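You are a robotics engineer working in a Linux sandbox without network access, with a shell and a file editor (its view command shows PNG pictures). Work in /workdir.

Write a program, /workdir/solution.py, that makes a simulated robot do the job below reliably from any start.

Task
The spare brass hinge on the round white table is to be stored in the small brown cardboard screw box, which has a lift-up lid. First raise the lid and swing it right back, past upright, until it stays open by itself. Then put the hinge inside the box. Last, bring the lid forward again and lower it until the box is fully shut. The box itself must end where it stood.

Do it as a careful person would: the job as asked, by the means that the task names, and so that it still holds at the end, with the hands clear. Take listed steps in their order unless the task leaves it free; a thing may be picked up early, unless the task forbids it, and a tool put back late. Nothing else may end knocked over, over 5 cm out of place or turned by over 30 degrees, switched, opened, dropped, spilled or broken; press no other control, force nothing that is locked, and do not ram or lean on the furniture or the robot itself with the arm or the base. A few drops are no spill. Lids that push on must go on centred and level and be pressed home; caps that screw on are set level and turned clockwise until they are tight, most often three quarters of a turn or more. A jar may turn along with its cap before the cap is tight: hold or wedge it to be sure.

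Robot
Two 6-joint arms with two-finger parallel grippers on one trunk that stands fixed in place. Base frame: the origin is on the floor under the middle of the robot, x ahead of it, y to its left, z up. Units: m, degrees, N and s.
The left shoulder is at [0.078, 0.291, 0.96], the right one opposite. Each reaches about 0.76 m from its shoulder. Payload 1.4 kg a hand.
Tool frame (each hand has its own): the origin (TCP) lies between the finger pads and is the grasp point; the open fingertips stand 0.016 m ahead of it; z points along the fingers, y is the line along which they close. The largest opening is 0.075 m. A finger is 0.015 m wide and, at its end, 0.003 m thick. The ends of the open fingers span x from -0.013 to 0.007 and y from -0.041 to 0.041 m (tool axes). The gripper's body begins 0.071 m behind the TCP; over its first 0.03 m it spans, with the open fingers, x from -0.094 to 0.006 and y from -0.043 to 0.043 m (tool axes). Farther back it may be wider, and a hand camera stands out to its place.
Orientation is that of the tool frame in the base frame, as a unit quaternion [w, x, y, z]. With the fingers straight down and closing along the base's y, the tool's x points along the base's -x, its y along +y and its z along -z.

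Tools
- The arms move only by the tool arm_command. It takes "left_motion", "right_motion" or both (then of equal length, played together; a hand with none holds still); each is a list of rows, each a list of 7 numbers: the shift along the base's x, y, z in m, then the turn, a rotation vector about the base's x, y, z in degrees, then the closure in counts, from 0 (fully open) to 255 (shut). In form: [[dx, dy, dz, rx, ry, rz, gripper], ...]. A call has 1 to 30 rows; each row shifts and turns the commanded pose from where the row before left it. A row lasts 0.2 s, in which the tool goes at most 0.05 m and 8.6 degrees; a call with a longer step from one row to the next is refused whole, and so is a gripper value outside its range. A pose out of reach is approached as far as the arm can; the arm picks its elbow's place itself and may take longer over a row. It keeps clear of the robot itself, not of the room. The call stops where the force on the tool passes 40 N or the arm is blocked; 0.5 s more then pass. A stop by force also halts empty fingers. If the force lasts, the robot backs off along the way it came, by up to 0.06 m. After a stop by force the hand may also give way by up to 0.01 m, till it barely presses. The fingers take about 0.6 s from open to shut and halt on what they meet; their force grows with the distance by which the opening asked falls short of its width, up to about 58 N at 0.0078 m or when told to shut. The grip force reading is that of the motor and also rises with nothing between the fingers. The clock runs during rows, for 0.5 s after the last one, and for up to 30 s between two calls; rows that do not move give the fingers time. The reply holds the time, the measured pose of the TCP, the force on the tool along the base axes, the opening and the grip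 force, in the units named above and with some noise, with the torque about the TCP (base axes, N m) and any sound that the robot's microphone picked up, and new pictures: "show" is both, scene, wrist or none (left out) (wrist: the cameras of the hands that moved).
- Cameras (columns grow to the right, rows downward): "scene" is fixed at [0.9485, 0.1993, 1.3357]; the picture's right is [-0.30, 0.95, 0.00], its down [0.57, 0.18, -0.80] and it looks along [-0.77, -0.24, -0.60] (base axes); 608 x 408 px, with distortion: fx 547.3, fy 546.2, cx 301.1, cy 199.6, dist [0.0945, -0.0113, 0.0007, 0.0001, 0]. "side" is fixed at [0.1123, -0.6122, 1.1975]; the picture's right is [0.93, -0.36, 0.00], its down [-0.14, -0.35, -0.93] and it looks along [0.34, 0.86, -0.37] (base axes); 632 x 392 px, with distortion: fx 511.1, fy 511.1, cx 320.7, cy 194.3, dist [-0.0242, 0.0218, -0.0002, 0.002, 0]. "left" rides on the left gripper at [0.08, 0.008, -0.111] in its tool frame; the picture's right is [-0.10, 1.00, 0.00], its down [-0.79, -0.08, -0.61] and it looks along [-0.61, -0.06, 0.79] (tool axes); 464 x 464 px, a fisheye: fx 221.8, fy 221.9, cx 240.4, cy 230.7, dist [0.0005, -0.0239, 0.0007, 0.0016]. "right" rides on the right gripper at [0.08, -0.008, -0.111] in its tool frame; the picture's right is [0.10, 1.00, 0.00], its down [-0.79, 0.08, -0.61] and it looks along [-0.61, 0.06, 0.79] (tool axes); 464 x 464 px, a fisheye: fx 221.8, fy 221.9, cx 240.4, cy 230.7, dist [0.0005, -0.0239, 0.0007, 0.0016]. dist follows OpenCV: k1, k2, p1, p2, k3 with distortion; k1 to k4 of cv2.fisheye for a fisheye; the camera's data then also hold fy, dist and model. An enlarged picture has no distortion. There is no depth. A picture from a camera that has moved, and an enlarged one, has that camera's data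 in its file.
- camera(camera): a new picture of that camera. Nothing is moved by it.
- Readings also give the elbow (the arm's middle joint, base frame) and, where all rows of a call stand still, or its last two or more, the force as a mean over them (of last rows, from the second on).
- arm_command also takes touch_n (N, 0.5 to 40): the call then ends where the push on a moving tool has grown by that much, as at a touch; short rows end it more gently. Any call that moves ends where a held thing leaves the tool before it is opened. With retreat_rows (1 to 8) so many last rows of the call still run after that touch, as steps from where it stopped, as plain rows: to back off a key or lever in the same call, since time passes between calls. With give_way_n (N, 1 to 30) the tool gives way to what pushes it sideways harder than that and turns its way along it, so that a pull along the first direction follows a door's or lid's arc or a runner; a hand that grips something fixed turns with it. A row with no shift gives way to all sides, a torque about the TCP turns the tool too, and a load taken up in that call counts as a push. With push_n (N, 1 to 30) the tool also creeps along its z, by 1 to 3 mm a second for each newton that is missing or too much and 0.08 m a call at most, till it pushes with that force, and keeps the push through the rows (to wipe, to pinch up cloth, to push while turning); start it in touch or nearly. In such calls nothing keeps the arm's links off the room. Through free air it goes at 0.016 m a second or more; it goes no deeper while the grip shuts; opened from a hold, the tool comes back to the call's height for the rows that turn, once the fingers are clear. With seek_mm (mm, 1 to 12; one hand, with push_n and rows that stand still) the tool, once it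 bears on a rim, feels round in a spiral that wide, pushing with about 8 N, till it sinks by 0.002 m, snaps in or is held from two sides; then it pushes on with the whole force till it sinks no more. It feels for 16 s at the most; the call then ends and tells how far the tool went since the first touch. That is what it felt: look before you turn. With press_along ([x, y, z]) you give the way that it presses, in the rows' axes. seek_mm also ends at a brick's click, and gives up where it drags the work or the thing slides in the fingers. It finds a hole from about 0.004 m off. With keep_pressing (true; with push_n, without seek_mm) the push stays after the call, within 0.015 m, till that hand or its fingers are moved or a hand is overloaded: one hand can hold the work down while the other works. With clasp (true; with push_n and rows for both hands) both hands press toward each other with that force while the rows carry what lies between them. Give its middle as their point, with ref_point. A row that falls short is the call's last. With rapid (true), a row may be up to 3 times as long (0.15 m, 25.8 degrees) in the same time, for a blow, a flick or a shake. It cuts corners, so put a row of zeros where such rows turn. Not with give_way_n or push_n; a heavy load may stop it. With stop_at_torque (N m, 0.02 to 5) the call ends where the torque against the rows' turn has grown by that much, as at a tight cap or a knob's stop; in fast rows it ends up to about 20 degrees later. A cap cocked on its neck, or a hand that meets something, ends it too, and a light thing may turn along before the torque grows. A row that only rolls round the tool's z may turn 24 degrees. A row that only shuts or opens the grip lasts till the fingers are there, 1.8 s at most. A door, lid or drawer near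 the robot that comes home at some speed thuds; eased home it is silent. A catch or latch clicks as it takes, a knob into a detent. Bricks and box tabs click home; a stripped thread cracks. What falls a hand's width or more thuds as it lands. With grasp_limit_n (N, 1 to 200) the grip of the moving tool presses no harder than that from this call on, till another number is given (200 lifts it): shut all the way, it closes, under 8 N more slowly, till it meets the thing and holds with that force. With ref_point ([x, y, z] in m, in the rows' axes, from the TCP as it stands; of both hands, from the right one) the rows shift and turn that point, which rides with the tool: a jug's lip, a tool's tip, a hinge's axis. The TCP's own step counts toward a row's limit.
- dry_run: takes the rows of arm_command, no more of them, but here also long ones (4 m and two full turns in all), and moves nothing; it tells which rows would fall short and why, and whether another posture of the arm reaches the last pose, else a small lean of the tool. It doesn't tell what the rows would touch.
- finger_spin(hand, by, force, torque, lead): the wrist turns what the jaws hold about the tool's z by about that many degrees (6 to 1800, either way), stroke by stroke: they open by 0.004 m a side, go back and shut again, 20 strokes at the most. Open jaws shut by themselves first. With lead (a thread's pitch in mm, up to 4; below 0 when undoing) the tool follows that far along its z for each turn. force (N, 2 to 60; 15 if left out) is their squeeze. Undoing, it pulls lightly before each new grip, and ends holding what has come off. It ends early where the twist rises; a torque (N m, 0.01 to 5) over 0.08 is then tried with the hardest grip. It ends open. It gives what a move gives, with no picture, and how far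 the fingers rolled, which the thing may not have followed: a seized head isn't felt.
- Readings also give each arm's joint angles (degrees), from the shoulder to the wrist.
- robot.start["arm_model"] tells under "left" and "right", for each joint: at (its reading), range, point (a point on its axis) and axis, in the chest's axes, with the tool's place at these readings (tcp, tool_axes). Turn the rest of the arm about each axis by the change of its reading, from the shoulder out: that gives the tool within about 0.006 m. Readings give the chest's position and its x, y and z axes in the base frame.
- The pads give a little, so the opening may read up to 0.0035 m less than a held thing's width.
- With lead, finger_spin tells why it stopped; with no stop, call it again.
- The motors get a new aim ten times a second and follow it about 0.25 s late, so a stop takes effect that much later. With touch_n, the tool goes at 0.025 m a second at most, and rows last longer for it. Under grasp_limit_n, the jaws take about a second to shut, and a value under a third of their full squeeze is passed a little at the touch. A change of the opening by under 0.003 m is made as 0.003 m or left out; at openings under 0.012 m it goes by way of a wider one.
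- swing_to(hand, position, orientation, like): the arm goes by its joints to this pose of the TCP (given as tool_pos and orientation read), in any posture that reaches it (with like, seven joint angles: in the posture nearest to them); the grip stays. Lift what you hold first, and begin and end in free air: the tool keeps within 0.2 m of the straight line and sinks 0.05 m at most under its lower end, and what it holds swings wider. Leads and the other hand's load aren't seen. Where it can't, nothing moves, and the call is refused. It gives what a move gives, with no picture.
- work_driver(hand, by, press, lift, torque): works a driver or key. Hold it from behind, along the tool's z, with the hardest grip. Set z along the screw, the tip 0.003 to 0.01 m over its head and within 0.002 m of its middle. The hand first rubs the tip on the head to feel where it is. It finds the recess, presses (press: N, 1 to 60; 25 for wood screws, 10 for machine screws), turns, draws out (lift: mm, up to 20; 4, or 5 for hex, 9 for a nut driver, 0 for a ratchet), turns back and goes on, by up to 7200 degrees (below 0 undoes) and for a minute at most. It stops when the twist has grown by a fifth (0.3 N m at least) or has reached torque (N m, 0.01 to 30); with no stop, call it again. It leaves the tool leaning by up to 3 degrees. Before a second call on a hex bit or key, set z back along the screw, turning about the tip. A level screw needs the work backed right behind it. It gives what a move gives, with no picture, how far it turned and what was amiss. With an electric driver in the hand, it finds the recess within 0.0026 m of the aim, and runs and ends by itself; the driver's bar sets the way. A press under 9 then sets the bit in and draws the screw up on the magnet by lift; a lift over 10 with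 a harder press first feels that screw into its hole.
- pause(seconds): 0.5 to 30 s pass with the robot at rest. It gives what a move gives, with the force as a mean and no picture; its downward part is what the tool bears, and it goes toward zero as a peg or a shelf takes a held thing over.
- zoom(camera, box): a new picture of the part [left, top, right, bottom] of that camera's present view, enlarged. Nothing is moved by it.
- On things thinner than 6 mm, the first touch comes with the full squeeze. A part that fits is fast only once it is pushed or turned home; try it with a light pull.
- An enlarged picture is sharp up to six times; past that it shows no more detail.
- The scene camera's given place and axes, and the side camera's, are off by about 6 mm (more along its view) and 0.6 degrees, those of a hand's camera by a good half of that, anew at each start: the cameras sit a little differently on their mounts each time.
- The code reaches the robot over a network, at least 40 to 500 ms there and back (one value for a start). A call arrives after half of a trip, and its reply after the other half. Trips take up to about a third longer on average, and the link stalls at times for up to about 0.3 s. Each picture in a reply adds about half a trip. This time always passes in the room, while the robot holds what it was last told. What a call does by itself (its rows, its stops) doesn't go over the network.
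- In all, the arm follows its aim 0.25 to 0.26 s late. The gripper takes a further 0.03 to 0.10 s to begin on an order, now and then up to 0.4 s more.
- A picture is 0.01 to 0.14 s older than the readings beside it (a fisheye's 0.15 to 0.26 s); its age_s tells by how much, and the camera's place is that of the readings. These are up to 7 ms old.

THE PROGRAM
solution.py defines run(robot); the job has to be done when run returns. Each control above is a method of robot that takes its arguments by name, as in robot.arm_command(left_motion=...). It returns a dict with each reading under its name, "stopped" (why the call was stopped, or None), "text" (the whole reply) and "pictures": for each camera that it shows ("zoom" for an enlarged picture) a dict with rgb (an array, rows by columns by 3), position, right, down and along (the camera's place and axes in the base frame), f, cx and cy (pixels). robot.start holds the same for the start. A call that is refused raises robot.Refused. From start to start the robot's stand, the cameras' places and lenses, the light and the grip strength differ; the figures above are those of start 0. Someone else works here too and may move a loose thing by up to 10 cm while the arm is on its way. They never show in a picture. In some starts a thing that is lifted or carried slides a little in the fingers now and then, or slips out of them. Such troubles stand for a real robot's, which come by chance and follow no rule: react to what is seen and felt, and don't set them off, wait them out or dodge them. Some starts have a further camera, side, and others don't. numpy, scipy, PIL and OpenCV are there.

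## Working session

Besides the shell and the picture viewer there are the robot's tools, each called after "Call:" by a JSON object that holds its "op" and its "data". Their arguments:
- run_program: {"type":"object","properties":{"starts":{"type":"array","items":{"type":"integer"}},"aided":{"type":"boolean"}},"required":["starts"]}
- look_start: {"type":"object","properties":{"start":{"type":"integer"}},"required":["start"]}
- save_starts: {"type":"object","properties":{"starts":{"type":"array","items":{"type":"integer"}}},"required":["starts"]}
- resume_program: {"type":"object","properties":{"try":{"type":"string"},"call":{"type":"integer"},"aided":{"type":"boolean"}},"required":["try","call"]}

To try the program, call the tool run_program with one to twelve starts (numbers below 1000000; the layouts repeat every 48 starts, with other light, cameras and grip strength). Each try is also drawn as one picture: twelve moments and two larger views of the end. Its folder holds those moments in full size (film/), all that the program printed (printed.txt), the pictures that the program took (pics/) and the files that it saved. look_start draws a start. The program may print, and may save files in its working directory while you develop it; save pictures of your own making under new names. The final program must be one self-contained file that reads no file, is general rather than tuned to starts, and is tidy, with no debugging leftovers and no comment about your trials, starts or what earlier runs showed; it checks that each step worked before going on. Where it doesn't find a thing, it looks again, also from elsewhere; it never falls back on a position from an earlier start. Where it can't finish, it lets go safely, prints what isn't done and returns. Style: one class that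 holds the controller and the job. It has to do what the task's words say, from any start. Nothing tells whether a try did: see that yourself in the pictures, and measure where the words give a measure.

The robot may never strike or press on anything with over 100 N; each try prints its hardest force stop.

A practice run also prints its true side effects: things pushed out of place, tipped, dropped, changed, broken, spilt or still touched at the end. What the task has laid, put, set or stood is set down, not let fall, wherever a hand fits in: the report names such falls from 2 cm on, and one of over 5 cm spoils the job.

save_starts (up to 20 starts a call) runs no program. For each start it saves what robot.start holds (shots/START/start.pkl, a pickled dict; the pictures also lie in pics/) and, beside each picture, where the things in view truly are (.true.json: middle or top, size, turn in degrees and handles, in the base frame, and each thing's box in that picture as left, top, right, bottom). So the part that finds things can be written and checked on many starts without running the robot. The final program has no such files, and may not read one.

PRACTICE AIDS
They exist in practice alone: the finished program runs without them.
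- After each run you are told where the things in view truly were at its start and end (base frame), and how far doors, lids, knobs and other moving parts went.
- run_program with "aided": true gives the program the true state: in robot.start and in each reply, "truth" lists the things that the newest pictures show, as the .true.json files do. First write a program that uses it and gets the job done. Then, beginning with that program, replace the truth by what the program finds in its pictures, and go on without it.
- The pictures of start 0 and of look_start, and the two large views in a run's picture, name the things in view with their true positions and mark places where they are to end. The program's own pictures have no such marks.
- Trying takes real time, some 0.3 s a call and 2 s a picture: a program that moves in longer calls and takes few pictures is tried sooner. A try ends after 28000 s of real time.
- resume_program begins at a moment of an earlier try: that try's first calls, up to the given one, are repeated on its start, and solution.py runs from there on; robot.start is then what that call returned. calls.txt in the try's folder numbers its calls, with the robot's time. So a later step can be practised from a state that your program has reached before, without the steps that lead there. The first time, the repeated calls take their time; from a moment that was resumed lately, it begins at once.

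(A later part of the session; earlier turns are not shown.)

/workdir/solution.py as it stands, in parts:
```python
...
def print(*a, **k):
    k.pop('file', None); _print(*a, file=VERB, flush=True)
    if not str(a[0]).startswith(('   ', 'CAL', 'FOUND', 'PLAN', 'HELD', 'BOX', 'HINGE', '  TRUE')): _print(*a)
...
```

```bash
cd /workdir; sed -n 700,1100p dev/sol.py; cat dev/dbg.py
```

```text
        """Follow the box by the fixed camera that found it; search afresh where close looks keep missing it."""
        lids = [(lid,) for lid in ([self.lid] if self.lid_known else LID_ANGLES)]
        if self.box is None or self.misses[box_shape] > 1:
            self.box = None
            for arm in self.arms.values():
                arm.offset, arm.twist = np.zeros(3), np.eye(3)
            camera, fit = self.search(box_shape, lids, self.state['chest position'][2] - WORK_DEPTHS)
            if not fit:
                raise RuntimeError('the box was not found')
            self.box = self.home = levelled(fit.pose)
            self.witness = camera if camera in self.fixed_cameras else None
        elif self.witness:
            fit = self.track(self.witness, box_shape, self.box, lids, (2, 20))
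            if fit and fit.share > CLEAR_SHARE:
                self.box = self.on_table(fit.pose)

    def on_table(self, pose):
        return shift(z=self.home[2, 3] - pose[2, 3]) @ levelled(pose)

    def find_hinge(self):
        fit = self.search(hinge_shape, [()], self.box[2, 3] + TABLE_DOUBT)[1]
        if not fit:
            raise RuntimeError('the hinge was not found')
        self.hinge = self.on_table(fit.pose)

    def see_box(self, hand, lids=None, stray=(4, 20), hidden=None):
        """Correct a hand by a look at the box, and measure the lid's angle."""
        fit = self.track(hand, box_shape, self.box, [(lid,) for lid in lids or [self.lid]], stray, hidden)
        if not fit:
            self.misses[box_shape] += 1
            raise RuntimeError('the box was not seen where it was expected')
        self.misses[box_shape] = 0
        self.correct(hand, fit.pose, self.box)
        self.lid = fit.angles[0]

    def see_hinge(self, hand, stray=(4, 20)):
        """Follow the hinge by a look from a hand, and correct that hand's height and tilt by it."""
        fit = self.track(hand, hinge_shape, self.hinge, stray=stray, hidden=(self.box, box_shape(self.lid)))
        if not fit or fit.pose[2, 2] < 0.98 or apart(fit.pose, self.hinge)[1] > 3 * stray[0]:
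            self.misses[hinge_shape] += 1
            raise RuntimeError('the hinge no longer lay where it had been seen')
        self.misses[hinge_shape] = 0
        self.hinge = self.on_table(fit.pose)
        self.correct(hand, fit.pose, self.hinge)

    def hinge_in_box(self, plan):
        """Look into the box from above for a broad patch of brass; the screws there are narrow."""
        hand = plan.hand
        self.rise(hand)
        self.follow(hand, [self.raised(hand, self.box @ shift(z=0.08) @ plan.bed @ plan.grasp, 0.04)])
        self.see_box(hand)
        view = self.aim_at(hand, self.box, box_shape(0)[0], 0.1)
        x, y = np.meshgrid(np.arange(-28, 29), np.arange(-48, 49))
        floor = np.column_stack([x.ravel() / 1000, y.ravel() / 1000, np.full(x.size, SCREWS_TOP)])
        spots = pixels(view, self.box, floor).T[::-1]
        brown, bright = (map_coordinates(layer, spots, order=1).reshape(x.shape) for layer in (view.brown, view.bright))
        brass = ((brown > 0.5) | (bright > 0.8)).astype(np.uint8)
        return cv2.morphologyEx(brass, cv2.MORPH_OPEN, np.ones((9, 9), np.uint8)).mean() > BRASS_SHARE

    # ---- The lid

    def finger_pose(self, plan, angle, opening, out=0.0, lean=None):
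        """Pose of the open hand whose lower finger, coming from one end of the box, touches the lid.

        It opens the lid from under the flap and shuts it by the lid's own outer face.
        """
        side = SIDES[plan.hand]
        lean = lean or np.interp(angle, (60, 150), plan.leans)
        rotation = turn(z=side * np.interp(angle, (60, 150), (5, 0))) @ turn(x=-side * lean) @ DOWN
        edge = [TIP_HALF_WIDTH if opening else -TIP_HALF_WIDTH, side * FULL_GAP / 2, TIP_AHEAD]
        radius = np.interp(angle, (0, 30), (0.0775, 0.073)) if opening else 0.054
        touch = LID_PIVOT + turn(y=-angle) @ [radius, side * (0.042 + out), 0]
        return self.box @ frame(touch - rotation @ edge, rotation)

    def plan_stroke(self, first, last, opening):
        """Choose the hand, and how flat it lies in front of and behind the box.

        The poses lead from beside the lid along its arc, off it again and to a place for a last look.
        """
        plans = [SimpleNamespace(hand=hand, leans=leans) for hand in SIDES for leans in LEANS]
        for plan in plans:
            clear = last - 15 if opening else last + 20
            plan.poses = [shift(z=0.03) @ self.finger_pose(plan, first, opening, 0.07),
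                          *(self.finger_pose(plan, angle, opening, out) for angle, out in (
                              (first, 0.04), (first, 0), (80, 0), (last, 0), (clear, 0), (clear, 0.06))),
                          self.finger_pose(plan, 60, True, 0.07, lean=40)]
            plan.room = self.margin(plan.hand, *plan.poses)
            plan.rating = min(plan.room, 6) + sum(plan.leans) / 20 + plan.room / 100
        plan = self.choose(plans)
        if plan is None:
            raise RuntimeError('the lid was out of reach')
        return plan

    def stroke(self, plan, lead, last, opening):
        """Bring the finger in at this lead from the lid's present angle, and carry the lid along its arc."""
        hand = plan.hand
        for lift in (0.05, 0):
            self.follow(hand, [self.raised(hand, plan.poses[0], lift)])
            self.see_box(hand)
        first = lead + (self.lid if self.lid > LID_AJAR else 0)
        self.settle(hand, self.finger_pose(plan, first, opening, 0.04))
        self.see_box(hand, stray=(2, 8))
        self.settle(hand, self.finger_pose(plan, first, opening, 0.025))
        self.lid_known = False
        self.follow(hand, [self.finger_pose(plan, first, opening)], 0.005)
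        arc = np.linspace(first, last, 2 + int(abs(last - first) / 4))[1:]
        self.follow(hand, [self.finger_pose(plan, angle, opening) for angle in arc])
        self.follow(hand, plan.poses[-3:-1], 0.01)

    def swing_lid(self, opening):
        """Swing the lid wide open or shut, and measure it; after a stroke that broke off, only measure it."""
        lead, last = (-10, LID_BACK) if opening else (24, -2)
        plan = self.plan_stroke(self.lid + lead, last, opening)
        hand = plan.hand
        self.arms[hand].gap = FULL_GAP
        self.calibrate(hand)
        if self.lid_known:
            self.stroke(plan, lead, last, opening)
        self.follow(hand, plan.poses[-1:])
        self.see_box(hand, LID_ANGLES)
        self.lid_known = True
        if self.lid < LID_OPEN if opening else self.lid > LID_SHUT:
            raise RuntimeError(f'the lid stood at {self.lid:.0f} degrees')

    # ---- The hinge

    def clearance(self, pose):
        """How far the hand in this pose keeps from the box and its open lid."""
        x, y, z = apply(inv(self.box) @ pose, HAND_BULK).T
        top = BOX_HEIGHT + np.maximum(LID_PIVOT[0] - x, 0) * np.tan(np.radians(180 - LID_OPEN))
        back = LID_PIVOT[0] - LID_LENGTH - FLAP_LENGTH
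        return np.max([abs(y) - BOX_HALF_LENGTH, x - BOX_HALF_WIDTH, back - x, z - top], 0).min()

    def hinge_side(self):
        """At which end of the box the hinge lies: 1 or -1."""
        return np.copysign(1, apply(inv(self.box), self.hinge[:3, 3])[1])

    def transfers(self):
        """Ways to fetch the hinge: the hand, its pose on the knuckle (hinge frame), the hinge's pose in the box."""
        beside = 0.12 * self.hinge_side()
        for hand, heading, pitch in itertools.product(SIDES, (0, 180), (0, 10, -10, 20, 30)):
            rotation = turn(z=heading) @ turn(y=-pitch) @ DOWN
            grasp = frame(LEAF * UP - rotation @ [0.005 * np.sign(pitch), 0, TIP_AHEAD], rotation)
            at_hinge = [shift(z=lift) @ self.hinge @ grasp for lift in (0.08, 0, 0.08)]
            reach = min(self.margin(hand, *at_hinge[:2]), 1000 * self.clearance(at_hinge[1]))
            for way, roll in itertools.product((90, -90), (ENTRY_ROLL, -ENTRY_ROLL)) if reach > 0 else ():
                bed = frame(rotation=turn(y=-roll) @ turn(z=way))
                at_box = [self.box @ shift(0, y, z) @ bed @ grasp for y, z in ((beside, 0.09), (0, 0.09), (0, 0.02))]
                room = min(reach, self.margin(hand, *at_box))
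                yield SimpleNamespace(hand=hand, grasp=grasp, bed=bed, beside=beside, poses=at_hinge + at_box,
                                      room=room, rating=min(room, 12) + min(room, 40) / 50 - abs(pitch) / 5)

    def plan_drag(self, spot, hand, lean, leaf):
        """Poses in which a fingertip comes down on one leaf and slides the hinge toward a spot."""
        place, tip = self.hinge[:3, 3], apply(self.hinge, (0, leaf * HINGE_HALF_WIDTH / 2, LEAF))
        way = (spot - place) * min(1, 0.08 / norm(spot - place))
        rotation = self.heading(hand, place) @ turn(y=-lean) @ DOWN
        touch = tip - rotation @ [TIP_HALF_WIDTH * np.sign(lean), 0, TIP_AHEAD]
        poses = [frame(touch + part * way + lift * UP, rotation) for part, lift in (
            (0, 0.06), (0, 0.025), (0, -0.006), (0.1, -0.01), (1, -0.01), (1, 0.05))]
        room = min(self.margin(hand, *poses), 1000 * min(map(self.clearance, poses)))
        behind_knuckle = (place - tip) @ way > 0
        return SimpleNamespace(hand=hand, lean=lean, leaf=leaf, poses=poses, room=room,
                               rating=min(room, 15) + 3 * behind_knuckle + lean / 20)

    def drag_hinge(self, spot):
        """Slide a hinge that is too far off, or too close to the box or the robot, to where it can be grasped."""
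        ways = itertools.product(SIDES, (35, 15, -15, -30), (1, -1))
        plan = self.choose(self.plan_drag(spot, *way) for way in ways)
        if plan is None:
            raise RuntimeError('the hinge was out of reach')
        hand = plan.hand
        self.calibrate(hand)
        self.arms[hand].gap = DRAG_GAP
        self.follow(hand, [self.raised(hand, plan.poses[0], 0.06)])
        for stage in (0, 1):
            self.follow(hand, [plan.poses[stage]], 0.015)
            self.see_hinge(hand)
            plan = self.plan_drag(spot, hand, plan.lean, plan.leaf)
        self.lower(hand, plan.poses[2])
        self.follow(hand, plan.poses[3:], 0.005)

    def see_grasp(self, plan):
        """Measure how the hinge sits in the hand."""
        fit = self.track(plan.hand, hinge_shape, self.tool(plan.hand) @ inv(plan.held), stray=(3, 6))
        if not self.holding(plan.hand):
            raise RuntimeError('the hand was empty')
        if not fit:
            raise RuntimeError('the hinge did not sit well in the hand')
        plan.held = inv(fit.pose) @ self.tool(plan.hand)

    def pick_hinge(self, plan):
        """Come down by stages, looking at each, and lift the hinge by its knuckle."""
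        hand = plan.hand
        self.arms[hand].gap = PICK_GAP
        self.follow(hand, [self.raised(hand, shift(z=0.08) @ self.hinge @ plan.grasp, 0.02)])
        for height, stray in ((0.05, (4, 20)), (0.02, (2, 8))):
            self.see_hinge(hand, stray)
            self.follow(hand, [shift(z=height) @ self.hinge @ plan.grasp], 0.01)
        self.see_hinge(hand, (2, 8))
        self.lower(hand, shift(z=-0.006) @ self.hinge @ plan.grasp)
        self.grip(hand, 0)
        plan.held, plan.source = plan.grasp, self.reading(hand)
        self.transfer = plan
        self.follow(hand, [shift(z=0.04) @ self.hinge @ plan.grasp], 0.008)
        self.see_grasp(plan)

    def put_hinge(self, plan):
        """The hinge is almost as wide as the box, so it goes in tilted, low edge first."""
        hand = plan.hand

        def over_box(height, toward_high_edge=0.0, along=0.0):
            return self.box @ shift(-toward_high_edge * np.sign(plan.bed[0, 2]), along, height) @ plan.bed @ plan.held

        droop = HINGE_HALF_WIDTH * abs(plan.bed[0, 2])
        clear = BOX_HEIGHT + droop
        self.arms[hand].offset, self.arms[hand].twist = plan.correction
        lifted = self.raised(hand, self.hinge @ plan.grasp, 0.075)
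        self.follow(hand, [lifted, over_box(clear + 0.03, along=plan.beside)], 0.015)
        self.see_grasp(plan)
        for height, stray in ((0.032, (2, 10)), (0.018, (1.5, 5))):
            self.follow(hand, [over_box(clear + height, 0.003)], 0.01)
            self.see_box(hand, None, stray, (self.tool(hand) @ inv(plan.held), hinge_shape()))
        for height, offset in ((BOX_HEIGHT + 0.002, 0.003), (BOX_HEIGHT - droop - 0.006, -0.002)):
            if not self.lower(hand, over_box(height, offset)):
                raise RuntimeError("the hinge caught on the box's rim")
        self.lower(hand, over_box(SCREWS_TOP + droop, 0.001))
        self.grip(hand, RELEASE_GAP)
        self.withdraw(hand)

    def store_hinge(self):
        """Bring the hinge into the box, unless an earlier attempt has left it there."""
        if self.transfer and self.hinge_in_box(self.transfer):
            return
        self.find_hinge()
        plan = self.choose(self.transfers())
        if plan is None:
            self.drag_hinge(apply(self.box, (-BOX_HALF_WIDTH, 3 * BOX_HALF_LENGTH * self.hinge_side(), 0)))
            raise RuntimeError('the hinge could not be grasped where it lay, and was slid to a clear spot')
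        self.calibrate(plan.hand)
        self.hinge_in_box(plan)  # this look corrects the hand for the box
        plan.correction = self.arms[plan.hand].offset, self.arms[plan.hand].twist
        self.pick_hinge(plan)
        self.put_hinge(plan)
        if not self.hinge_in_box(plan):
            raise RuntimeError('the hinge was not seen in the box')

    # ---- The box's place

    def plan_push(self, side, depth):
        """Choose how two fingertips push the wall that faces this way and lies so far from the box's middle."""
        plans = []
        for hand, (facing, pitch), roll in itertools.product(SIDES, ((1, 0), (1, 25), (-1, 30)), (0, 20, -20)):
            rotation = turn(x=roll) @ turn(y=pitch) @ turn(z=90 - 90 * facing) @ DOWN
            touch = frame([depth, 0, 0.03] - rotation @ [facing * TIP_HALF_WIDTH, 0, TIP_AHEAD], rotation)
            poses = [box @ frame(rotation=turn(z=side)) @ shift(gap, 0, lift) @ touch for box, gap, lift in (
                (self.box, 0.02, 0.07), (self.box, 0.02, 0), (self.home, 0, 0), (self.home, 0.015, 0),
                (self.home, 0.015, 0.07))]
            room = self.margin(hand, *poses)
            plans.append(SimpleNamespace(hand=hand, poses=poses, room=room, rating=min(room, 15) - abs(roll) / 5))
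        plan = self.choose(plans)
        if plan is None:
            raise RuntimeError('the wall of the box was out of reach')
        return plan

    def push_box(self, plan):
        hand = plan.hand
        self.calibrate(hand)
        self.arms[hand].gap = PUSH_GAP
        self.follow(hand, [self.raised(hand, plan.poses[0], 0.05), plan.poses[0]])
        self.see_box(hand)
        self.settle(hand, plan.poses[0])
        if self.lower(hand, plan.poses[1]):
            self.follow(hand, plan.poses[2:], 0.004)

    def restore_box(self):
        """Check that the box stands where it stood, and push it back if it has been nudged away."""
        x, y, _ = apply(inv(self.home), self.box[:3, 3])
        if max(abs(y), -x) > BOX_DRIFT:
            wall = (90 * np.sign(y), BOX_HALF_LENGTH) if abs(y) > -x else (180, BOX_HALF_WIDTH)
            self.push_box(self.plan_push(*wall))
            raise RuntimeError('the box had been nudged and was pushed back')
        if np.hypot(x, y) > BOX_ASTRAY:
            raise RuntimeError('the box stood too far forward')

    # ---- The job

    def let_go(self):
        """Lay a hinge that is still held back where it was taken, and draw both hands away."""
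        self.come_to_rest()
        for hand, arm in self.arms.items():
            if self.holding(hand):
                source = self.as_true(hand, self.transfer.source)
                with suppress(RuntimeError):
                    self.rise(hand, 0.11)
                    self.follow(hand, [self.raised(hand, source, lift) for lift in (0.08, 0.02)], 0.015)
                self.lower(hand, source)
            if arm.gap == 0:
                self.grip(hand, RELEASE_GAP)
            with suppress(RuntimeError):
                self.withdraw(hand)
            self.park(hand)

    def persist(self, step):
        """Try a step, each time from parked hands and a new look at the box, until it has worked."""
        self.setbacks = []
        while len(self.setbacks) < ATTEMPTS:
            try:
                if self.box is not None:
                    self.let_go()
                self.find_box()
                step()
                return True
            except (RuntimeError, self.robot.Refused) as mishap:
                self.setbacks.append(str(mishap))
                print(f'Setback: {mishap}.')
        return False

    def run(self):
        steps = [('opening the lid', lambda: self.swing_lid(opening=True)),
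                 ('putting the hinge into the box', self.store_hinge),
                 ('shutting the lid', lambda: self.swing_lid(opening=False)),
                 ('leaving the box where it stood', self.restore_box)]
        while steps and self.persist(steps[0][1]):
            steps.pop(0)
        if steps:
            with suppress(RuntimeError, self.robot.Refused):
                self.let_go()
        print('Not done: ' + ', '.join(name for name, _ in steps) if steps else 'The hinge is in the shut box.')


def run(robot):
    HingeJob(robot).run()


# ======== development wrapper ========
import pickle, traceback, time
np.set_printoptions(suppress=True, linewidth=200, precision=1)
LOG = []
VERB = open('verbose.txt', 'w'); _print = print
def print(*a, **k):
    k.pop('file', None); _print(*a, file=VERB, flush=True)
    if not str(a[0]).startswith(('   ', 'CAL', 'FOUND', 'PLAN', 'HELD', 'BOX', 'HINGE', '  TRUE')): _print(*a)
_best_fit = best_fit
def best_fit(view, shape, guesses, spread, reach):
    fit = _best_fit(view, shape, guesses, spread, reach)
    LOG.append(dict(picture={k: (cv2.imencode('.png', v)[1] if k == 'rgb' else v) for k, v in view.picture.items()}, pose=view.pose, shape=shape.__name__, guesses=guesses, spread=spread, reach=reach, fit=fit and vars(fit), tag=JOB.stack[:]))
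    if fit: print('   fit#%d %s n=%d share %.2f purity %.2f' % (len(LOG) - 1, shape.__name__[:-6], fit.count, fit.share, fit.purity), fit.angles)
    return fit
class Dbg(HingeJob):
    stack = []
    def truth(s, tag=''):
        if 'truth' not in s.robot.start: return
        T = {}
        for c in [c for c in s.lenses if c not in SIDES]:
            for t in s.robot.camera(camera=c)['truth']: T.setdefault(t['name'], t)
            if 'hinge' in T and 'brown screw box' in T: break
        g = lambda n, *k: [T[n].get(x) for x in k] if n in T else None
        print('  TRUE', tag, 'lid', g('screw box lid', 'now'), g('screw box flap', 'now'), 'box', g('brown screw box', 'centre', 'yaw', 'tilt'), 'hinge', g('hinge', 'centre', 'yaw', 'tilt'))
    def correct(s, hand, seen, true):
        a = s.tool(hand); super().correct(hand, seen, true); b = s.tool(hand)
        print('   corr', hand, s.box[:3, :3].T @ (b - a)[:3, 3] * 1000, s.box[:3, :3].T @ turn_vector(b @ inv(a)), 'tot', s.arms[hand].offset * 1000, turn_vector(s.arms[hand].twist))
    def follow(s, hand, poses, step=0.025):
        try: super().follow(hand, poses, step)
        finally:
            B = s.box if s.box is not None else np.eye(4); t = s.tool(hand); q = s.solve(hand, s.reading(hand))[0]
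            print('   go %s t=%.0f' % (hand[0], s.state['time_s']), apply(inv(B), poses[-1][:3, 3]) * 1000, 'err', B[:3, :3].T @ (t - poses[-1])[:3, 3] * 1000, B[:3, :3].T @ turn_vector(t @ inv(poses[-1])), 'lag', np.round(s.solve(hand, s.arms[hand].aim, q)[0] - q, 1), 'Fz', s.state[hand + '_wrist_force'][2], 'gap', s.state[hand + '_finger_gap'])
    def lower(s, hand, pose):
        out = []; send = s.send
        def spy(*a, **k):
            try: send(*a, **k)
            finally: out.append('%.1f,%.0f,%.0f' % tuple(s.box[:3, :3].T @ (s.tool(hand) - pose)[:3, 3] * 1000))
        s.send = spy
        try: r = super().lower(hand, pose)
        finally: del s.send; print('   low', ' '.join(out), 'Fz', s.state[hand + '_wrist_force'][2])
        return r
    def aim_at(s, *a):
        v = super().aim_at(*a); s.lastview = v; return v
    def keep(s, tag):
        v = s.lastview
        LOG.append(dict(picture={k: (cv2.imencode('.png', x)[1] if k == 'rgb' else x) for k, x in v.picture.items()}, pose=v.pose, shape='box_shape', fit=None, box=s.box, tag=[tag])); print('   keep#%d' % (len(LOG) - 1))
    def choose(s, plans):
        dr = s.robot.dry_run; n = []
        class R:
            Refused = s.robot.Refused
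            def dry_run(self, **k):
                r = dr(**k); n.append(r['text'][:110]); return r
        robot, s.robot = s.robot, R()
        try: return super().choose(plans)
        finally: s.robot = robot; print('   dry', len(n), n[:3])
EMPTY = False
def _wrap(name, show):
    f = getattr(Dbg, name)
    def g(s, *a, **k):
        s.stack.append(name)
        try:
            r = f(s, *a, **k); show(s, r, *a, **k); return r
        except RuntimeError as e:
            print('   FAIL', name, e); raise
        finally: s.stack.pop()
    setattr(Dbg, name, g)
_wrap('search', lambda s, r, *a, **k: r[1] and print('FOUND', a[0].__name__[:3], r[0], np.round(r[1].pose[:3, 3] * 1000), turn_vector(r[1].pose), round(r[1].share, 2), round(r[1].purity, 2)))
def _p(T): return '%s yaw %.1f' % (np.round(T[:3, 3], 3).tolist(), np.degrees(np.arctan2(T[1, 0], T[0, 0])))
def _g(G): return '%s %s' % (G[:3, 3] * 1000, turn_vector(G[:3, :3] @ DOWN))
_wrap('find_box', lambda s, r: print('BOX', _p(s.box), round(s.lid, 1), s.witness, 'off', np.round(apart(s.box, s.home) * [1000, 1], 1)))
_wrap('find_hinge', lambda s, r, *a, **k: print('HINGE', _p(s.hinge)))
_wrap('calibrate', lambda s, r, h, *a: print('CAL', h, s.arms[h].mount_error * 1000))
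_wrap('plan_stroke', lambda s, r, *a: print('STROKE', r.hand, r.leans, round(r.room)))
_wrap('choose', lambda s, r, *a: (r is None or hasattr(r, 'bed')) and print('PLAN', r and (r.hand, _g(r.grasp), turn_vector(r.bed), round(r.room))))
_wrap('swing_lid', lambda s, r, *a, **k: (print('LID', round(s.lid, 1)), s.truth()))
_wrap('see_grasp', lambda s, r, p: print('HELD', _g(p.held), s.state[p.hand + '_finger_gap']))
_wrap('pick_hinge', lambda s, r, *a: s.truth('picked'))
_wrap('put_hinge', lambda s, r, p, *a: s.truth('put'))
_wrap('hinge_in_box', lambda s, r, p: (print('   BRASS', r), s.keep('inside' if s.transfer else 'empty')))
_wrap('let_go', lambda s, r: s.box is not None and s.truth('let go'))
_wrap('plan_push', lambda s, r, *a: print('PUSH', a[0], r.hand, turn_vector(inv(s.box) @ r.poses[0] @ frame(rotation=DOWN)), round(r.room)))
_wrap('drag_hinge', lambda s, r, *a: s.truth('drawn'))
_wrap('choose', lambda s, r, *a: hasattr(r, 'leaf') and print('DRAG', r.hand, r.lean, r.leaf, round(r.room)))
def run(robot):
    global JOB
    JOB = Dbg(robot)
    try: MAIN(JOB)
    except Exception: print(traceback.format_exc()[-500:])
    pickle.dump(LOG, open('log.pkl', 'wb'))
def MAIN(j): j.run()
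```

```bash
cd /workdir; cp dev/sol.py dev/sol_v6.py; cat dev/sol.py dev/dbg.py > solution.py; python -m pyflakes dev/sol.py 2>&1 | head; awk 'length>120' dev/sol.py | wc -l
```

```text
python3.13: No module named pyflakes
0
```

Call:
{"op": "run_program", "data": {"starts": [1023,59,1043,1002], "aided": true}}

```text
start 1023: the program ran to its end; ended at 404 s after 283 calls; force stops 0; side effects: none; picture: runs/050_start1023/film.png
truly, at the start (base frame, m): screw box lid middle [0.408, 0.069, 0.771], turned to -0.0 degrees (shut 0.0, open 150.0); hinge middle [0.47, -0.076, 0.723], turned 90.0 degrees; brown screw box middle [0.41, 0.07, 0.745], turned 120.0 degrees; screw box flap middle [0.446, 0.091, 0.77], turned to 4.0 degrees (shut 90.0, open 0.0)
truly, at the end (base frame, m): screw box lid middle [0.407, 0.063, 0.771], turned to -0.0 degrees (shut 0.0, open 150.0); hinge middle [0.397, 0.058, 0.735], turned -146.0 degrees; brown screw box middle [0.409, 0.065, 0.745], turned 124.0 degrees; long rail middle [0.515, -0.531, 0.83], turned 180.0 degrees; long rail middle [0.53, -0.528, 0.81], turned -180.0 degrees; short rail middle [0.36, -0.65, 0.81], turned -179.0 degrees; screw box flap middle [0.443, 0.087, 0.771], turned to 1.4 degrees (shut 90.0, open 0.0); corner block middle [0.08, -0.645, 0.822], turned 98.0 degrees; corner block middle [0.005, -0.65, 0.822], turned 85.0 degrees
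truly, parts that move: screw box lid turns from 0 (shut) to 150 (open) degrees: -0 at the start, -0 to 149.1 on the way, -0 at the end; screw box flap turns from 90 (shut) to 0 (open) degrees: 4 at the start, 0.2 to 4 on the way, 1.4 at the end
STROKE left (70, 68) 8
LID 149.9
Setback: the right arm stopped: stopped in row 7 (right hand): the held thing left the tool; the commanded pose is now the measured one.
Setback: the right arm stopped: stopped in row 7 (right hand): the held thing left the tool; the commanded pose is now the measured one.
Setback: the right arm stopped: stopped in row 6 (right hand): the held thing left the tool; the commanded pose is now the measured one.
STROKE left (62, 50) 10
LID -0.4
The hinge is in the shut box.

start 59: the program ran to its end; ended at 227 s after 156 calls; force stops 0; side effects: none; picture: runs/050_start59/film.png
truly, at the start (base frame, m): screw box lid middle [0.408, 0.069, 0.771], turned to -0.0 degrees (shut 0.0, open 150.0); hinge middle [0.47, -0.076, 0.723], turned 90.0 degrees; brown screw box middle [0.41, 0.07, 0.745], turned 120.0 degrees; screw box flap middle [0.446, 0.091, 0.77], turned to 4.0 degrees (shut 90.0, open 0.0)
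truly, at the end (base frame, m): screw box lid middle [0.409, 0.064, 0.771], turned to -0.0 degrees (shut 0.0, open 150.0); hinge middle [0.401, 0.057, 0.735], turned -148.0 degrees; brown screw box middle [0.411, 0.066, 0.745], turned 122.0 degrees; long rail middle [0.515, -0.531, 0.83], turned 180.0 degrees; long rail middle [0.53, -0.528, 0.81], turned -180.0 degrees; short rail middle [0.36, -0.65, 0.81], turned -179.0 degrees; screw box flap middle [0.446, 0.088, 0.771], turned to 1.4 degrees (shut 90.0, open 0.0); corner block middle [0.08, -0.645, 0.822], turned 98.0 degrees; corner block middle [0.005, -0.65, 0.822], turned 85.0 degrees
truly, parts that move: screw box lid turns from 0 (shut) to 150 (open) degrees: -0 at the start, -0 to 146.6 on the way, -0 at the end; screw box flap turns from 90 (shut) to 0 (open) degrees: 4 at the start, 0.1 to 4 on the way, 1.4 at the end
STROKE left (70, 68) 6
LID 147.5
STROKE left (68, 55) 6
LID -0.3
The hinge is in the shut box.

start 1043: the program ran to its end; ended at 307 s after 197 calls; force stops 0; side effects: none; picture: runs/050_start1043/film.png
truly, at the start (base frame, m): screw box lid middle [0.408, 0.069, 0.771], turned to -0.0 degrees (shut 0.0, open 150.0); hinge middle [0.47, -0.076, 0.723], turned 90.0 degrees; brown screw box middle [0.41, 0.07, 0.745], turned 120.0 degrees; screw box flap middle [0.446, 0.091, 0.77], turned to 4.0 degrees (shut 90.0, open 0.0)
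truly, at the end (base frame, m): screw box lid middle [0.407, 0.065, 0.771], turned to -0.0 degrees (shut 0.0, open 150.0); hinge middle [0.398, 0.06, 0.735], turned -147.0 degrees; brown screw box middle [0.409, 0.066, 0.745], turned 123.0 degrees; long rail middle [0.515, -0.531, 0.83], turned 180.0 degrees; long rail middle [0.53, -0.528, 0.81], turned -180.0 degrees; short rail middle [0.36, -0.65, 0.81], turned -179.0 degrees; screw box flap middle [0.444, 0.089, 0.771], turned to 1.4 degrees (shut 90.0, open 0.0); corner block middle [0.08, -0.645, 0.822], turned 98.0 degrees; corner block middle [0.005, -0.65, 0.822], turned 85.0 degrees
truly, parts that move: screw box lid turns from 0 (shut) to 150 (open) degrees: -0 at the start, -0 to 146.9 on the way, -0 at the end; screw box flap turns from 90 (shut) to 0 (open) degrees: 4 at the start, 0.1 to 4 on the way, 1.4 at the end
STROKE left (70, 68) 7
LID 148.1
Setback: the right arm stopped: stopped in row 23 (right hand): the held thing left the tool; the commanded pose is now the measured one.
STROKE left (68, 55) 7
LID -0.2
The hinge is in the shut box.

start 1002: the program ran to its end; ended at 200 s after 122 calls; force stops 0; side effects: none; picture: runs/050_start1002/film.png
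truly, at the start (base frame, m): screw box lid middle [0.408, 0.069, 0.771], turned to -0.0 degrees (shut 0.0, open 150.0); hinge middle [0.47, -0.076, 0.723], turned 90.0 degrees; brown screw box middle [0.41, 0.07, 0.745], turned 120.0 degrees; screw box flap middle [0.446, 0.091, 0.77], turned to 4.0 degrees (shut 90.0, open 0.0)
truly, at the end (base frame, m): screw box lid middle [0.406, 0.062, 0.771], turned to -0.0 degrees (shut 0.0, open 150.0); hinge middle [0.408, 0.04, 0.744], turned -146.0 degrees; brown screw box middle [0.408, 0.064, 0.745], turned 125.0 degrees; long rail middle [0.515, -0.531, 0.83], turned 180.0 degrees; long rail middle [0.53, -0.528, 0.81], turned -180.0 degrees; short rail middle [0.36, -0.65, 0.81], turned -179.0 degrees; screw box flap middle [0.442, 0.088, 0.771], turned to 1.4 degrees (shut 90.0, open 0.0); corner block middle [0.08, -0.645, 0.822], turned 98.0 degrees; corner block middle [0.005, -0.65, 0.822], turned 85.0 degrees
truly, parts that move: screw box lid turns from 0 (shut) to 150 (open) degrees: -0 at the start, -0 to 149.4 on the way, -0 at the end; screw box flap turns from 90 (shut) to 0 (open) degrees: 4 at the start, 0.3 to 4 on the way, 1.4 at the end
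STROKE left (70, 68) 6
LID 150.9
Setback: the right arm stopped: stopped in row 12 (right hand): the held thing left the tool; the commanded pose is now the measured one.
STROKE left (62, 50) 6
LID -0.2
The hinge is in the shut box.
```

```bash
cd /workdir; cp dev/sol.py solution.py; python - <<'E'
import ast,re,collections
src=open('solution.py').read(); t=ast.parse(src)
words=collections.Counter(re.findall(r'[A-Za-z_]\w*',src))
for n in ast.walk(t):
    if isinstance(n,(ast.FunctionDef,ast.ClassDef)) and words[n.name]<2: print('unused def',n.name)
    if isinstance(n,ast.Name) and isinstance(n.ctx,ast.Store) and words[n.id]<2: print('unused name',n.id,n.lineno)
    if isinstance(n,ast.alias) and words[(n.asname or n.name)]<2: print('unused import',n.name)
for f in ast.walk(t):
    if isinstance(f,ast.FunctionDef):
        loads={n.id for n in ast.walk(f) if isinstance(n,ast.Name) and isinstance(n.ctx,ast.Load)}
        for a in f.args.args:
            if a.arg not in loads and a.arg!='self': print('unused arg',f.name,a.arg)
        for n in ast.walk(f):
            if isinstance(n,ast.Name) and isinstance(n.ctx,ast.Store) and n.id not in loads and n.id!='_': print('unused local',f.name,n.id)
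E
grep -n -i -E "truth|open\(|pickle|imwrite|debug|trial|start [0-9]" solution.py
```

```text
unused def __init__
```

Call:
{"op": "run_program", "data": {"starts": [2016,2017,2018,2019,2020,2021,2022,2023,2040,2041,2042,2060], "aided": false}}

```text
start 2016: the program ran to its end; ended at 448 s after 301 calls; force stops 0; side effects: none; picture: runs/051_start2016/film.png
truly, at the start (base frame, m): screw box lid middle [0.458, 0.069, 0.771], turned to -0.0 degrees (shut 0.0, open 150.0); hinge middle [0.52, -0.076, 0.723], turned 90.0 degrees; brown screw box middle [0.46, 0.07, 0.745], turned 120.0 degrees; screw box flap middle [0.496, 0.091, 0.77], turned to 4.0 degrees (shut 90.0, open 0.0)
truly, at the end (base frame, m): screw box lid middle [0.459, 0.067, 0.771], turned to -0.0 degrees (shut 0.0, open 150.0); hinge middle [0.449, 0.062, 0.735], turned -149.0 degrees; brown screw box middle [0.461, 0.068, 0.745], turned 122.0 degrees; corner block middle [0.13, -0.645, 0.822], turned 98.0 degrees; short rail middle [0.41, -0.65, 0.81], turned -179.0 degrees; long rail middle [0.565, -0.531, 0.83], turned 180.0 degrees; long rail middle [0.58, -0.528, 0.81], turned -180.0 degrees; screw box flap middle [0.496, 0.09, 0.771], turned to 1.4 degrees (shut 90.0, open 0.0); corner block middle [0.055, -0.65, 0.822], turned 85.0 degrees
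truly, parts that move: screw box lid turns from 0 (shut) to 150 (open) degrees: -0 at the start, -0 to 147.9 on the way, -0 at the end; screw box flap turns from 90 (shut) to 0 (open) degrees: 4 at the start, 0.5 to 4 on the way, 1.4 at the end
Setback: the right arm stopped: stopped in row 7 (right hand): the held thing left the tool; the commanded pose is now the measured one.
Setback: the right arm stopped: stopped in row 6 (right hand): the held thing left the tool; the commanded pose is now the measured one.
Setback: the right arm stopped: stopped in row 5 (right hand): the held thing left the tool; the commanded pose is now the measured one.
The hinge is in the shut box.

start 2017: the program ran to its end; ended at 203 s after 133 calls; force stops 0; side effects: none; picture: runs/051_start2017/film.png
truly, at the start (base frame, m): screw box lid middle [0.372, -0.204, 0.771], turned to -0.0 degrees (shut 0.0, open 150.0); hinge middle [0.314, -0.351, 0.723], turned 45.0 degrees; brown screw box middle [0.375, -0.205, 0.745], turned 75.0 degrees; screw box flap middle [0.415, -0.216, 0.77], turned to 4.0 degrees (shut 90.0, open 0.0); long rail middle [0.024, -0.704, 0.83], turned 135.0 degrees; long rail middle [0.037, -0.713, 0.81], turned 135.0 degrees
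truly, at the end (base frame, m): screw box lid middle [0.37, -0.206, 0.771], turned to -0.0 degrees (shut 0.0, open 150.0); hinge middle [0.361, -0.202, 0.735], turned 167.0 degrees; brown screw box middle [0.373, -0.207, 0.745], turned 77.0 degrees; screw box flap middle [0.413, -0.216, 0.771], turned to 1.8 degrees (shut 90.0, open 0.0)
truly, parts that move: screw box lid turns from 0 (shut) to 150 (open) degrees: -0 at the start, -0 to 141.8 on the way, -0 at the end; screw box flap turns from 90 (shut) to 0 (open) degrees: 4 at the start, 1.5 to 4 on the way, 1.8 at the end
The hinge is in the shut box.

start 2018: the program ran to its end; ended at 198 s after 134 calls; force stops 0; side effects: none; picture: runs/051_start2018/film.png
truly, at the start (base frame, m): screw box lid middle [0.358, 0.019, 0.771], turned to -0.0 degrees (shut 0.0, open 150.0); hinge middle [0.42, -0.126, 0.723], turned 90.0 degrees; brown screw box middle [0.36, 0.02, 0.745], turned 120.0 degrees; screw box flap middle [0.396, 0.041, 0.77], turned to 4.0 degrees (shut 90.0, open 0.0)
truly, at the end (base frame, m): screw box lid middle [0.356, 0.018, 0.771], turned to -0.0 degrees (shut 0.0, open 150.0); hinge middle [0.348, 0.011, 0.735], turned -150.0 degrees; brown screw box middle [0.358, 0.019, 0.745], turned 120.0 degrees; long rail middle [0.465, -0.581, 0.83], turned 180.0 degrees; long rail middle [0.48, -0.578, 0.81], turned -180.0 degrees; screw box flap middle [0.394, 0.04, 0.771], turned to 1.4 degrees (shut 90.0, open 0.0); short rail middle [0.31, -0.7, 0.81], turned -179.0 degrees
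truly, parts that move: screw box lid turns from 0 (shut) to 150 (open) degrees: -0 at the start, -0 to 150 on the way, -0 at the end; screw box flap turns from 90 (shut) to 0 (open) degrees: 4 at the start, 1 to 4 on the way, 1.4 at the end
The hinge is in the shut box.

start 2019: the program ran to its end; ended at 1107 s after 1308 calls; force stops 0; side effects: none; picture: runs/051_start2019/film.png
truly, at the start (base frame, m): screw box lid middle [0.408, 0.069, 0.771], turned to -0.0 degrees (shut 0.0, open 150.0); hinge middle [0.47, -0.076, 0.723], turned 90.0 degrees; brown screw box middle [0.41, 0.07, 0.745], turned 120.0 degrees; screw box flap middle [0.446, 0.091, 0.77], turned to 4.0 degrees (shut 90.0, open 0.0)
truly, at the end (base frame, m): screw box lid middle [0.352, 0.041, 0.788], turned to 147.7 degrees (shut 0.0, open 150.0); hinge middle [0.445, -0.007, 0.748], turned -128.0 degrees; brown screw box middle [0.405, 0.074, 0.745], turned 122.0 degrees; long rail middle [0.515, -0.531, 0.83], turned 180.0 degrees; long rail middle [0.53, -0.528, 0.81], turned -180.0 degrees; short rail middle [0.36, -0.65, 0.81], turned -179.0 degrees; screw box flap middle [0.321, 0.021, 0.812], turned to 0.3 degrees (shut 90.0, open 0.0); wood screw middle [0.405, 0.104, 0.727], turned -57.0 degrees; wood screw middle [0.388, 0.093, 0.727], turned -59.0 degrees; wood screw middle [0.369, 0.085, 0.727], turned -57.0 degrees; wood screw middle [0.394, 0.102, 0.727], turned 123.0 degrees; wood screw middle [0.413, 0.109, 0.727], turned 123.0 degrees; corner block middle [0.08, -0.645, 0.822], turned 98.0 degrees; wood screw middle [0.379, 0.088, 0.727], turned 122.0 degrees; wood screw middle [0.432, 0.06, 0.727], turned -60.0 degrees; wood screw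 middle [0.417, 0.046, 0.727], turned -60.0 degrees
truly, parts that move: screw box lid turns from 0 (shut) to 150 (open) degrees: -0 at the start, -0 to 147.7 on the way, 147.7 at the end; screw box flap turns from 90 (shut) to 0 (open) degrees: 4 at the start, 0.3 to 4 on the way, 0.3 at the end
Setback: the right arm stopped: stopped in row 7 (right hand): the held thing left the tool; the commanded pose is now the measured one.
Setback: the right arm stopped: stopped in row 6 (right hand): the held thing left the tool; the commanded pose is now the measured one.
Setback: the hinge was not found.
Setback: the hinge was not found.
Setback: the hinge was not found.
Setback: the hinge was not found.
Setback: the hinge was not found.
Setback: the hinge was not found.
Setback: the hinge was not found.
Setback: the hinge was not found.
Setback: the hinge was not found.
Setback: the hinge was not found.
Setback: the hinge was not found.
Setback: the hinge was not found.
Setback: the hinge was not found.
Not done: putting the hinge into the box, shutting the lid, leaving the box where it stood

start 2020: the program ran to its end; ended at 204 s after 141 calls; force stops 0; side effects: none; picture: runs/051_start2020/film.png
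truly, at the start (base frame, m): screw box lid middle [0.458, 0.069, 0.771], turned to -0.0 degrees (shut 0.0, open 150.0); hinge middle [0.52, -0.076, 0.723], turned 90.0 degrees; brown screw box middle [0.46, 0.07, 0.745], turned 120.0 degrees; screw box flap middle [0.496, 0.091, 0.77], turned to 4.0 degrees (shut 90.0, open 0.0)
truly, at the end (base frame, m): screw box lid middle [0.459, 0.065, 0.771], turned to -0.0 degrees (shut 0.0, open 150.0); hinge middle [0.45, 0.06, 0.735], turned -148.0 degrees; brown screw box middle [0.461, 0.066, 0.745], turned 122.0 degrees; corner block middle [0.13, -0.645, 0.822], turned 98.0 degrees; short rail middle [0.41, -0.65, 0.81], turned -179.0 degrees; long rail middle [0.565, -0.531, 0.83], turned 180.0 degrees; long rail middle [0.58, -0.528, 0.81], turned -180.0 degrees; screw box flap middle [0.496, 0.088, 0.771], turned to 1.5 degrees (shut 90.0, open 0.0); corner block middle [0.055, -0.65, 0.822], turned 85.0 degrees
truly, parts that move: screw box lid turns from 0 (shut) to 150 (open) degrees: -0 at the start, -0 to 148.3 on the way, -0 at the end; screw box flap turns from 90 (shut) to 0 (open) degrees: 4 at the start, 1.1 to 4 on the way, 1.5 at the end
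The hinge is in the shut box.

start 2021: the program ran to its end; ended at 219 s after 134 calls; force stops 0; side effects: none; picture: runs/051_start2021/film.png
truly, at the start (base frame, m): screw box lid middle [0.372, -0.204, 0.771], turned to -0.0 degrees (shut 0.0, open 150.0); hinge middle [0.314, -0.351, 0.723], turned 45.0 degrees; brown screw box middle [0.375, -0.205, 0.745], turned 75.0 degrees; screw box flap middle [0.415, -0.216, 0.77], turned to 4.0 degrees (shut 90.0, open 0.0)
truly, at the end (base frame, m): screw box lid middle [0.37, -0.206, 0.771], turned to -0.0 degrees (shut 0.0, open 150.0); hinge middle [0.36, -0.202, 0.735], turned 166.0 degrees; brown screw box middle [0.373, -0.206, 0.745], turned 76.0 degrees; screw box flap middle [0.413, -0.216, 0.771], turned to 1.9 degrees (shut 90.0, open 0.0)
truly, parts that move: screw box lid turns from 0 (shut) to 150 (open) degrees: -0 at the start, -0 to 145.4 on the way, -0 at the end; screw box flap turns from 90 (shut) to 0 (open) degrees: 4 at the start, 1.6 to 4 on the way, 1.9 at the end
The hinge is in the shut box.

start 2022: the program ran to its end; ended at 199 s after 135 calls; force stops 0; side effects: none; picture: runs/051_start2022/film.png
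truly, at the start (base frame, m): screw box lid middle [0.358, 0.019, 0.771], turned to -0.0 degrees (shut 0.0, open 150.0); hinge middle [0.42, -0.126, 0.723], turned 90.0 degrees; brown screw box middle [0.36, 0.02, 0.745], turned 120.0 degrees; screw box flap middle [0.396, 0.041, 0.77], turned to 4.0 degrees (shut 90.0, open 0.0)
truly, at the end (base frame, m): screw box lid middle [0.354, 0.018, 0.771], turned to -0.0 degrees (shut 0.0, open 150.0); hinge middle [0.345, 0.013, 0.735], turned -151.0 degrees; brown screw box middle [0.357, 0.019, 0.745], turned 119.0 degrees; long rail middle [0.465, -0.581, 0.83], turned 180.0 degrees; long rail middle [0.48, -0.578, 0.81], turned -180.0 degrees; screw box flap middle [0.393, 0.039, 0.771], turned to 1.4 degrees (shut 90.0, open 0.0); short rail middle [0.31, -0.7, 0.81], turned -179.0 degrees
truly, parts that move: screw box lid turns from 0 (shut) to 150 (open) degrees: -0 at the start, -0 to 147.4 on the way, -0 at the end; screw box flap turns from 90 (shut) to 0 (open) degrees: 4 at the start, 0.4 to 4 on the way, 1.4 at the end
The hinge is in the shut box.

start 2023: the program ran to its end; ended at 208 s after 158 calls; force stops 0; side effects: none; picture: runs/051_start2023/film.png
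truly, at the start (base frame, m): screw box lid middle [0.408, 0.069, 0.771], turned to -0.0 degrees (shut 0.0, open 150.0); hinge middle [0.47, -0.076, 0.723], turned 90.0 degrees; brown screw box middle [0.41, 0.07, 0.745], turned 120.0 degrees; screw box flap middle [0.446, 0.091, 0.77], turned to 4.0 degrees (shut 90.0, open 0.0)
truly, at the end (base frame, m): screw box lid middle [0.41, 0.063, 0.771], turned to -0.0 degrees (shut 0.0, open 150.0); hinge middle [0.4, 0.057, 0.735], turned -148.0 degrees; brown screw box middle [0.412, 0.064, 0.745], turned 122.0 degrees; long rail middle [0.515, -0.531, 0.83], turned 180.0 degrees; short rail middle [0.36, -0.65, 0.81], turned -179.0 degrees; long rail middle [0.53, -0.528, 0.81], turned -180.0 degrees; screw box flap middle [0.447, 0.086, 0.771], turned to 1.4 degrees (shut 90.0, open 0.0); corner block middle [0.08, -0.645, 0.822], turned 98.0 degrees
truly, parts that move: screw box lid turns from 0 (shut) to 150 (open) degrees: -0 at the start, -0 to 149.2 on the way, -0 at the end; screw box flap turns from 90 (shut) to 0 (open) degrees: 4 at the start, 0.7 to 4 on the way, 1.4 at the end
Setback: the hinge no longer lay where it had been seen.
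The hinge is in the shut box.

start 2040: the program ran to its end; ended at 382 s after 344 calls; force stops 0; side effects: none; picture: runs/051_start2040/film.png
truly, at the start (base frame, m): screw box lid middle [0.372, -0.204, 0.771], turned to -0.0 degrees (shut 0.0, open 150.0); hinge middle [0.314, -0.351, 0.723], turned 45.0 degrees; brown screw box middle [0.375, -0.205, 0.745], turned 75.0 degrees; screw box flap middle [0.415, -0.216, 0.77], turned to 4.0 degrees (shut 90.0, open 0.0); long rail middle [0.024, -0.704, 0.83], turned 135.0 degrees; long rail middle [0.037, -0.713, 0.81], turned 135.0 degrees
truly, at the end (base frame, m): screw box lid middle [0.373, -0.205, 0.771], turned to -0.0 degrees (shut 0.0, open 150.0); hinge middle [0.362, -0.202, 0.735], turned 170.0 degrees; brown screw box middle [0.375, -0.205, 0.745], turned 79.0 degrees; screw box flap middle [0.416, -0.213, 0.771], turned to 2.3 degrees (shut 90.0, open 0.0)
truly, parts that move: screw box lid turns from 0 (shut) to 150 (open) degrees: -0 at the start, -0 to 144.5 on the way, -0 at the end; screw box flap turns from 90 (shut) to 0 (open) degrees: 4 at the start, 2 to 4 on the way, 2.3 at the end
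Setback: the hinge no longer lay where it had been seen.
Setback: the hinge no longer lay where it had been seen.
Setback: the hinge no longer lay where it had been seen.
Setback: the right arm stopped: out of reach.
Setback: the hinge no longer lay where it had been seen.
Setback: the hinge no longer lay where it had been seen.
Setback: the right arm stopped: out of reach.
Setback: the hinge no longer lay where it had been seen.
The hinge is in the shut box.

start 2041: the program ran to its end; ended at 197 s after 136 calls; force stops 0; side effects: none; picture: runs/051_start2041/film.png
truly, at the start (base frame, m): screw box lid middle [0.358, 0.019, 0.771], turned to -0.0 degrees (shut 0.0, open 150.0); hinge middle [0.42, -0.126, 0.723], turned 90.0 degrees; brown screw box middle [0.36, 0.02, 0.745], turned 120.0 degrees; screw box flap middle [0.396, 0.041, 0.77], turned to 4.0 degrees (shut 90.0, open 0.0); mud kitchen frame middle [0.676, 0.221, 0.72], turned 121.0 degrees
truly, at the end (base frame, m): screw box lid middle [0.354, 0.018, 0.771], turned to -0.0 degrees (shut 0.0, open 150.0); hinge middle [0.345, 0.013, 0.735], turned -150.0 degrees; brown screw box middle [0.357, 0.019, 0.745], turned 119.0 degrees; long rail middle [0.465, -0.581, 0.83], turned 180.0 degrees; long rail middle [0.48, -0.578, 0.81], turned -180.0 degrees; screw box flap middle [0.392, 0.039, 0.771], turned to 1.4 degrees (shut 90.0, open 0.0); short rail middle [0.31, -0.7, 0.81], turned -179.0 degrees
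truly, parts that move: screw box lid turns from 0 (shut) to 150 (open) degrees: -0 at the start, -0 to 148.2 on the way, -0 at the end; screw box flap turns from 90 (shut) to 0 (open) degrees: 4 at the start, 0 to 4 on the way, 1.4 at the end
The hinge is in the shut box.

start 2042: the program ran to its end; ended at 232 s after 138 calls; force stops 0; side effects: none; picture: runs/051_start2042/film.png
truly, at the start (base frame, m): screw box lid middle [0.408, 0.069, 0.771], turned to -0.0 degrees (shut 0.0, open 150.0); hinge middle [0.47, -0.076, 0.723], turned 90.0 degrees; brown screw box middle [0.41, 0.07, 0.745], turned 120.0 degrees; screw box flap middle [0.446, 0.091, 0.77], turned to 4.0 degrees (shut 90.0, open 0.0)
truly, at the end (base frame, m): screw box lid middle [0.41, 0.063, 0.771], turned to -0.0 degrees (shut 0.0, open 150.0); hinge middle [0.4, 0.058, 0.735], turned -148.0 degrees; brown screw box middle [0.412, 0.065, 0.745], turned 122.0 degrees; long rail middle [0.515, -0.531, 0.83], turned 180.0 degrees; long rail middle [0.53, -0.528, 0.81], turned -180.0 degrees; short rail middle [0.36, -0.65, 0.81], turned -179.0 degrees; screw box flap middle [0.447, 0.086, 0.771], turned to 1.4 degrees (shut 90.0, open 0.0); corner block middle [0.08, -0.645, 0.822], turned 98.0 degrees; corner block middle [0.005, -0.65, 0.822], turned 85.0 degrees
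truly, parts that move: screw box lid turns from 0 (shut) to 150 (open) degrees: -0 at the start, -0 to 147.9 on the way, -0 at the end; screw box flap turns from 90 (shut) to 0 (open) degrees: 4 at the start, 0.2 to 4 on the way, 1.4 at the end
The hinge is in the shut box.

start 2060: the program ran to its end; ended at 216 s after 139 calls; force stops 0; side effects: none; picture: runs/051_start2060/film.png
truly, at the start (base frame, m): screw box lid middle [0.408, 0.069, 0.771], turned to -0.0 degrees (shut 0.0, open 150.0); hinge middle [0.47, -0.076, 0.723], turned 90.0 degrees; brown screw box middle [0.41, 0.07, 0.745], turned 120.0 degrees; screw box flap middle [0.446, 0.091, 0.77], turned to 4.0 degrees (shut 90.0, open 0.0)
truly, at the end (base frame, m): screw box lid middle [0.41, 0.063, 0.771], turned to -0.0 degrees (shut 0.0, open 150.0); hinge middle [0.4, 0.058, 0.735], turned -148.0 degrees; brown screw box middle [0.412, 0.065, 0.745], turned 122.0 degrees; long rail middle [0.515, -0.531, 0.83], turned 180.0 degrees; long rail middle [0.53, -0.528, 0.81], turned -180.0 degrees; short rail middle [0.36, -0.65, 0.81], turned -179.0 degrees; screw box flap middle [0.447, 0.086, 0.771], turned to 1.4 degrees (shut 90.0, open 0.0); corner block middle [0.08, -0.645, 0.822], turned 98.0 degrees; corner block middle [0.005, -0.65, 0.822], turned 85.0 degrees
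truly, parts that move: screw box lid turns from 0 (shut) to 150 (open) degrees: -0 at the start, -0 to 148.6 on the way, -0 at the end; screw box flap turns from 90 (shut) to 0 (open) degrees: 4 at the start, 0.6 to 4 on the way, 1.4 at the end
The hinge is in the shut box.
```

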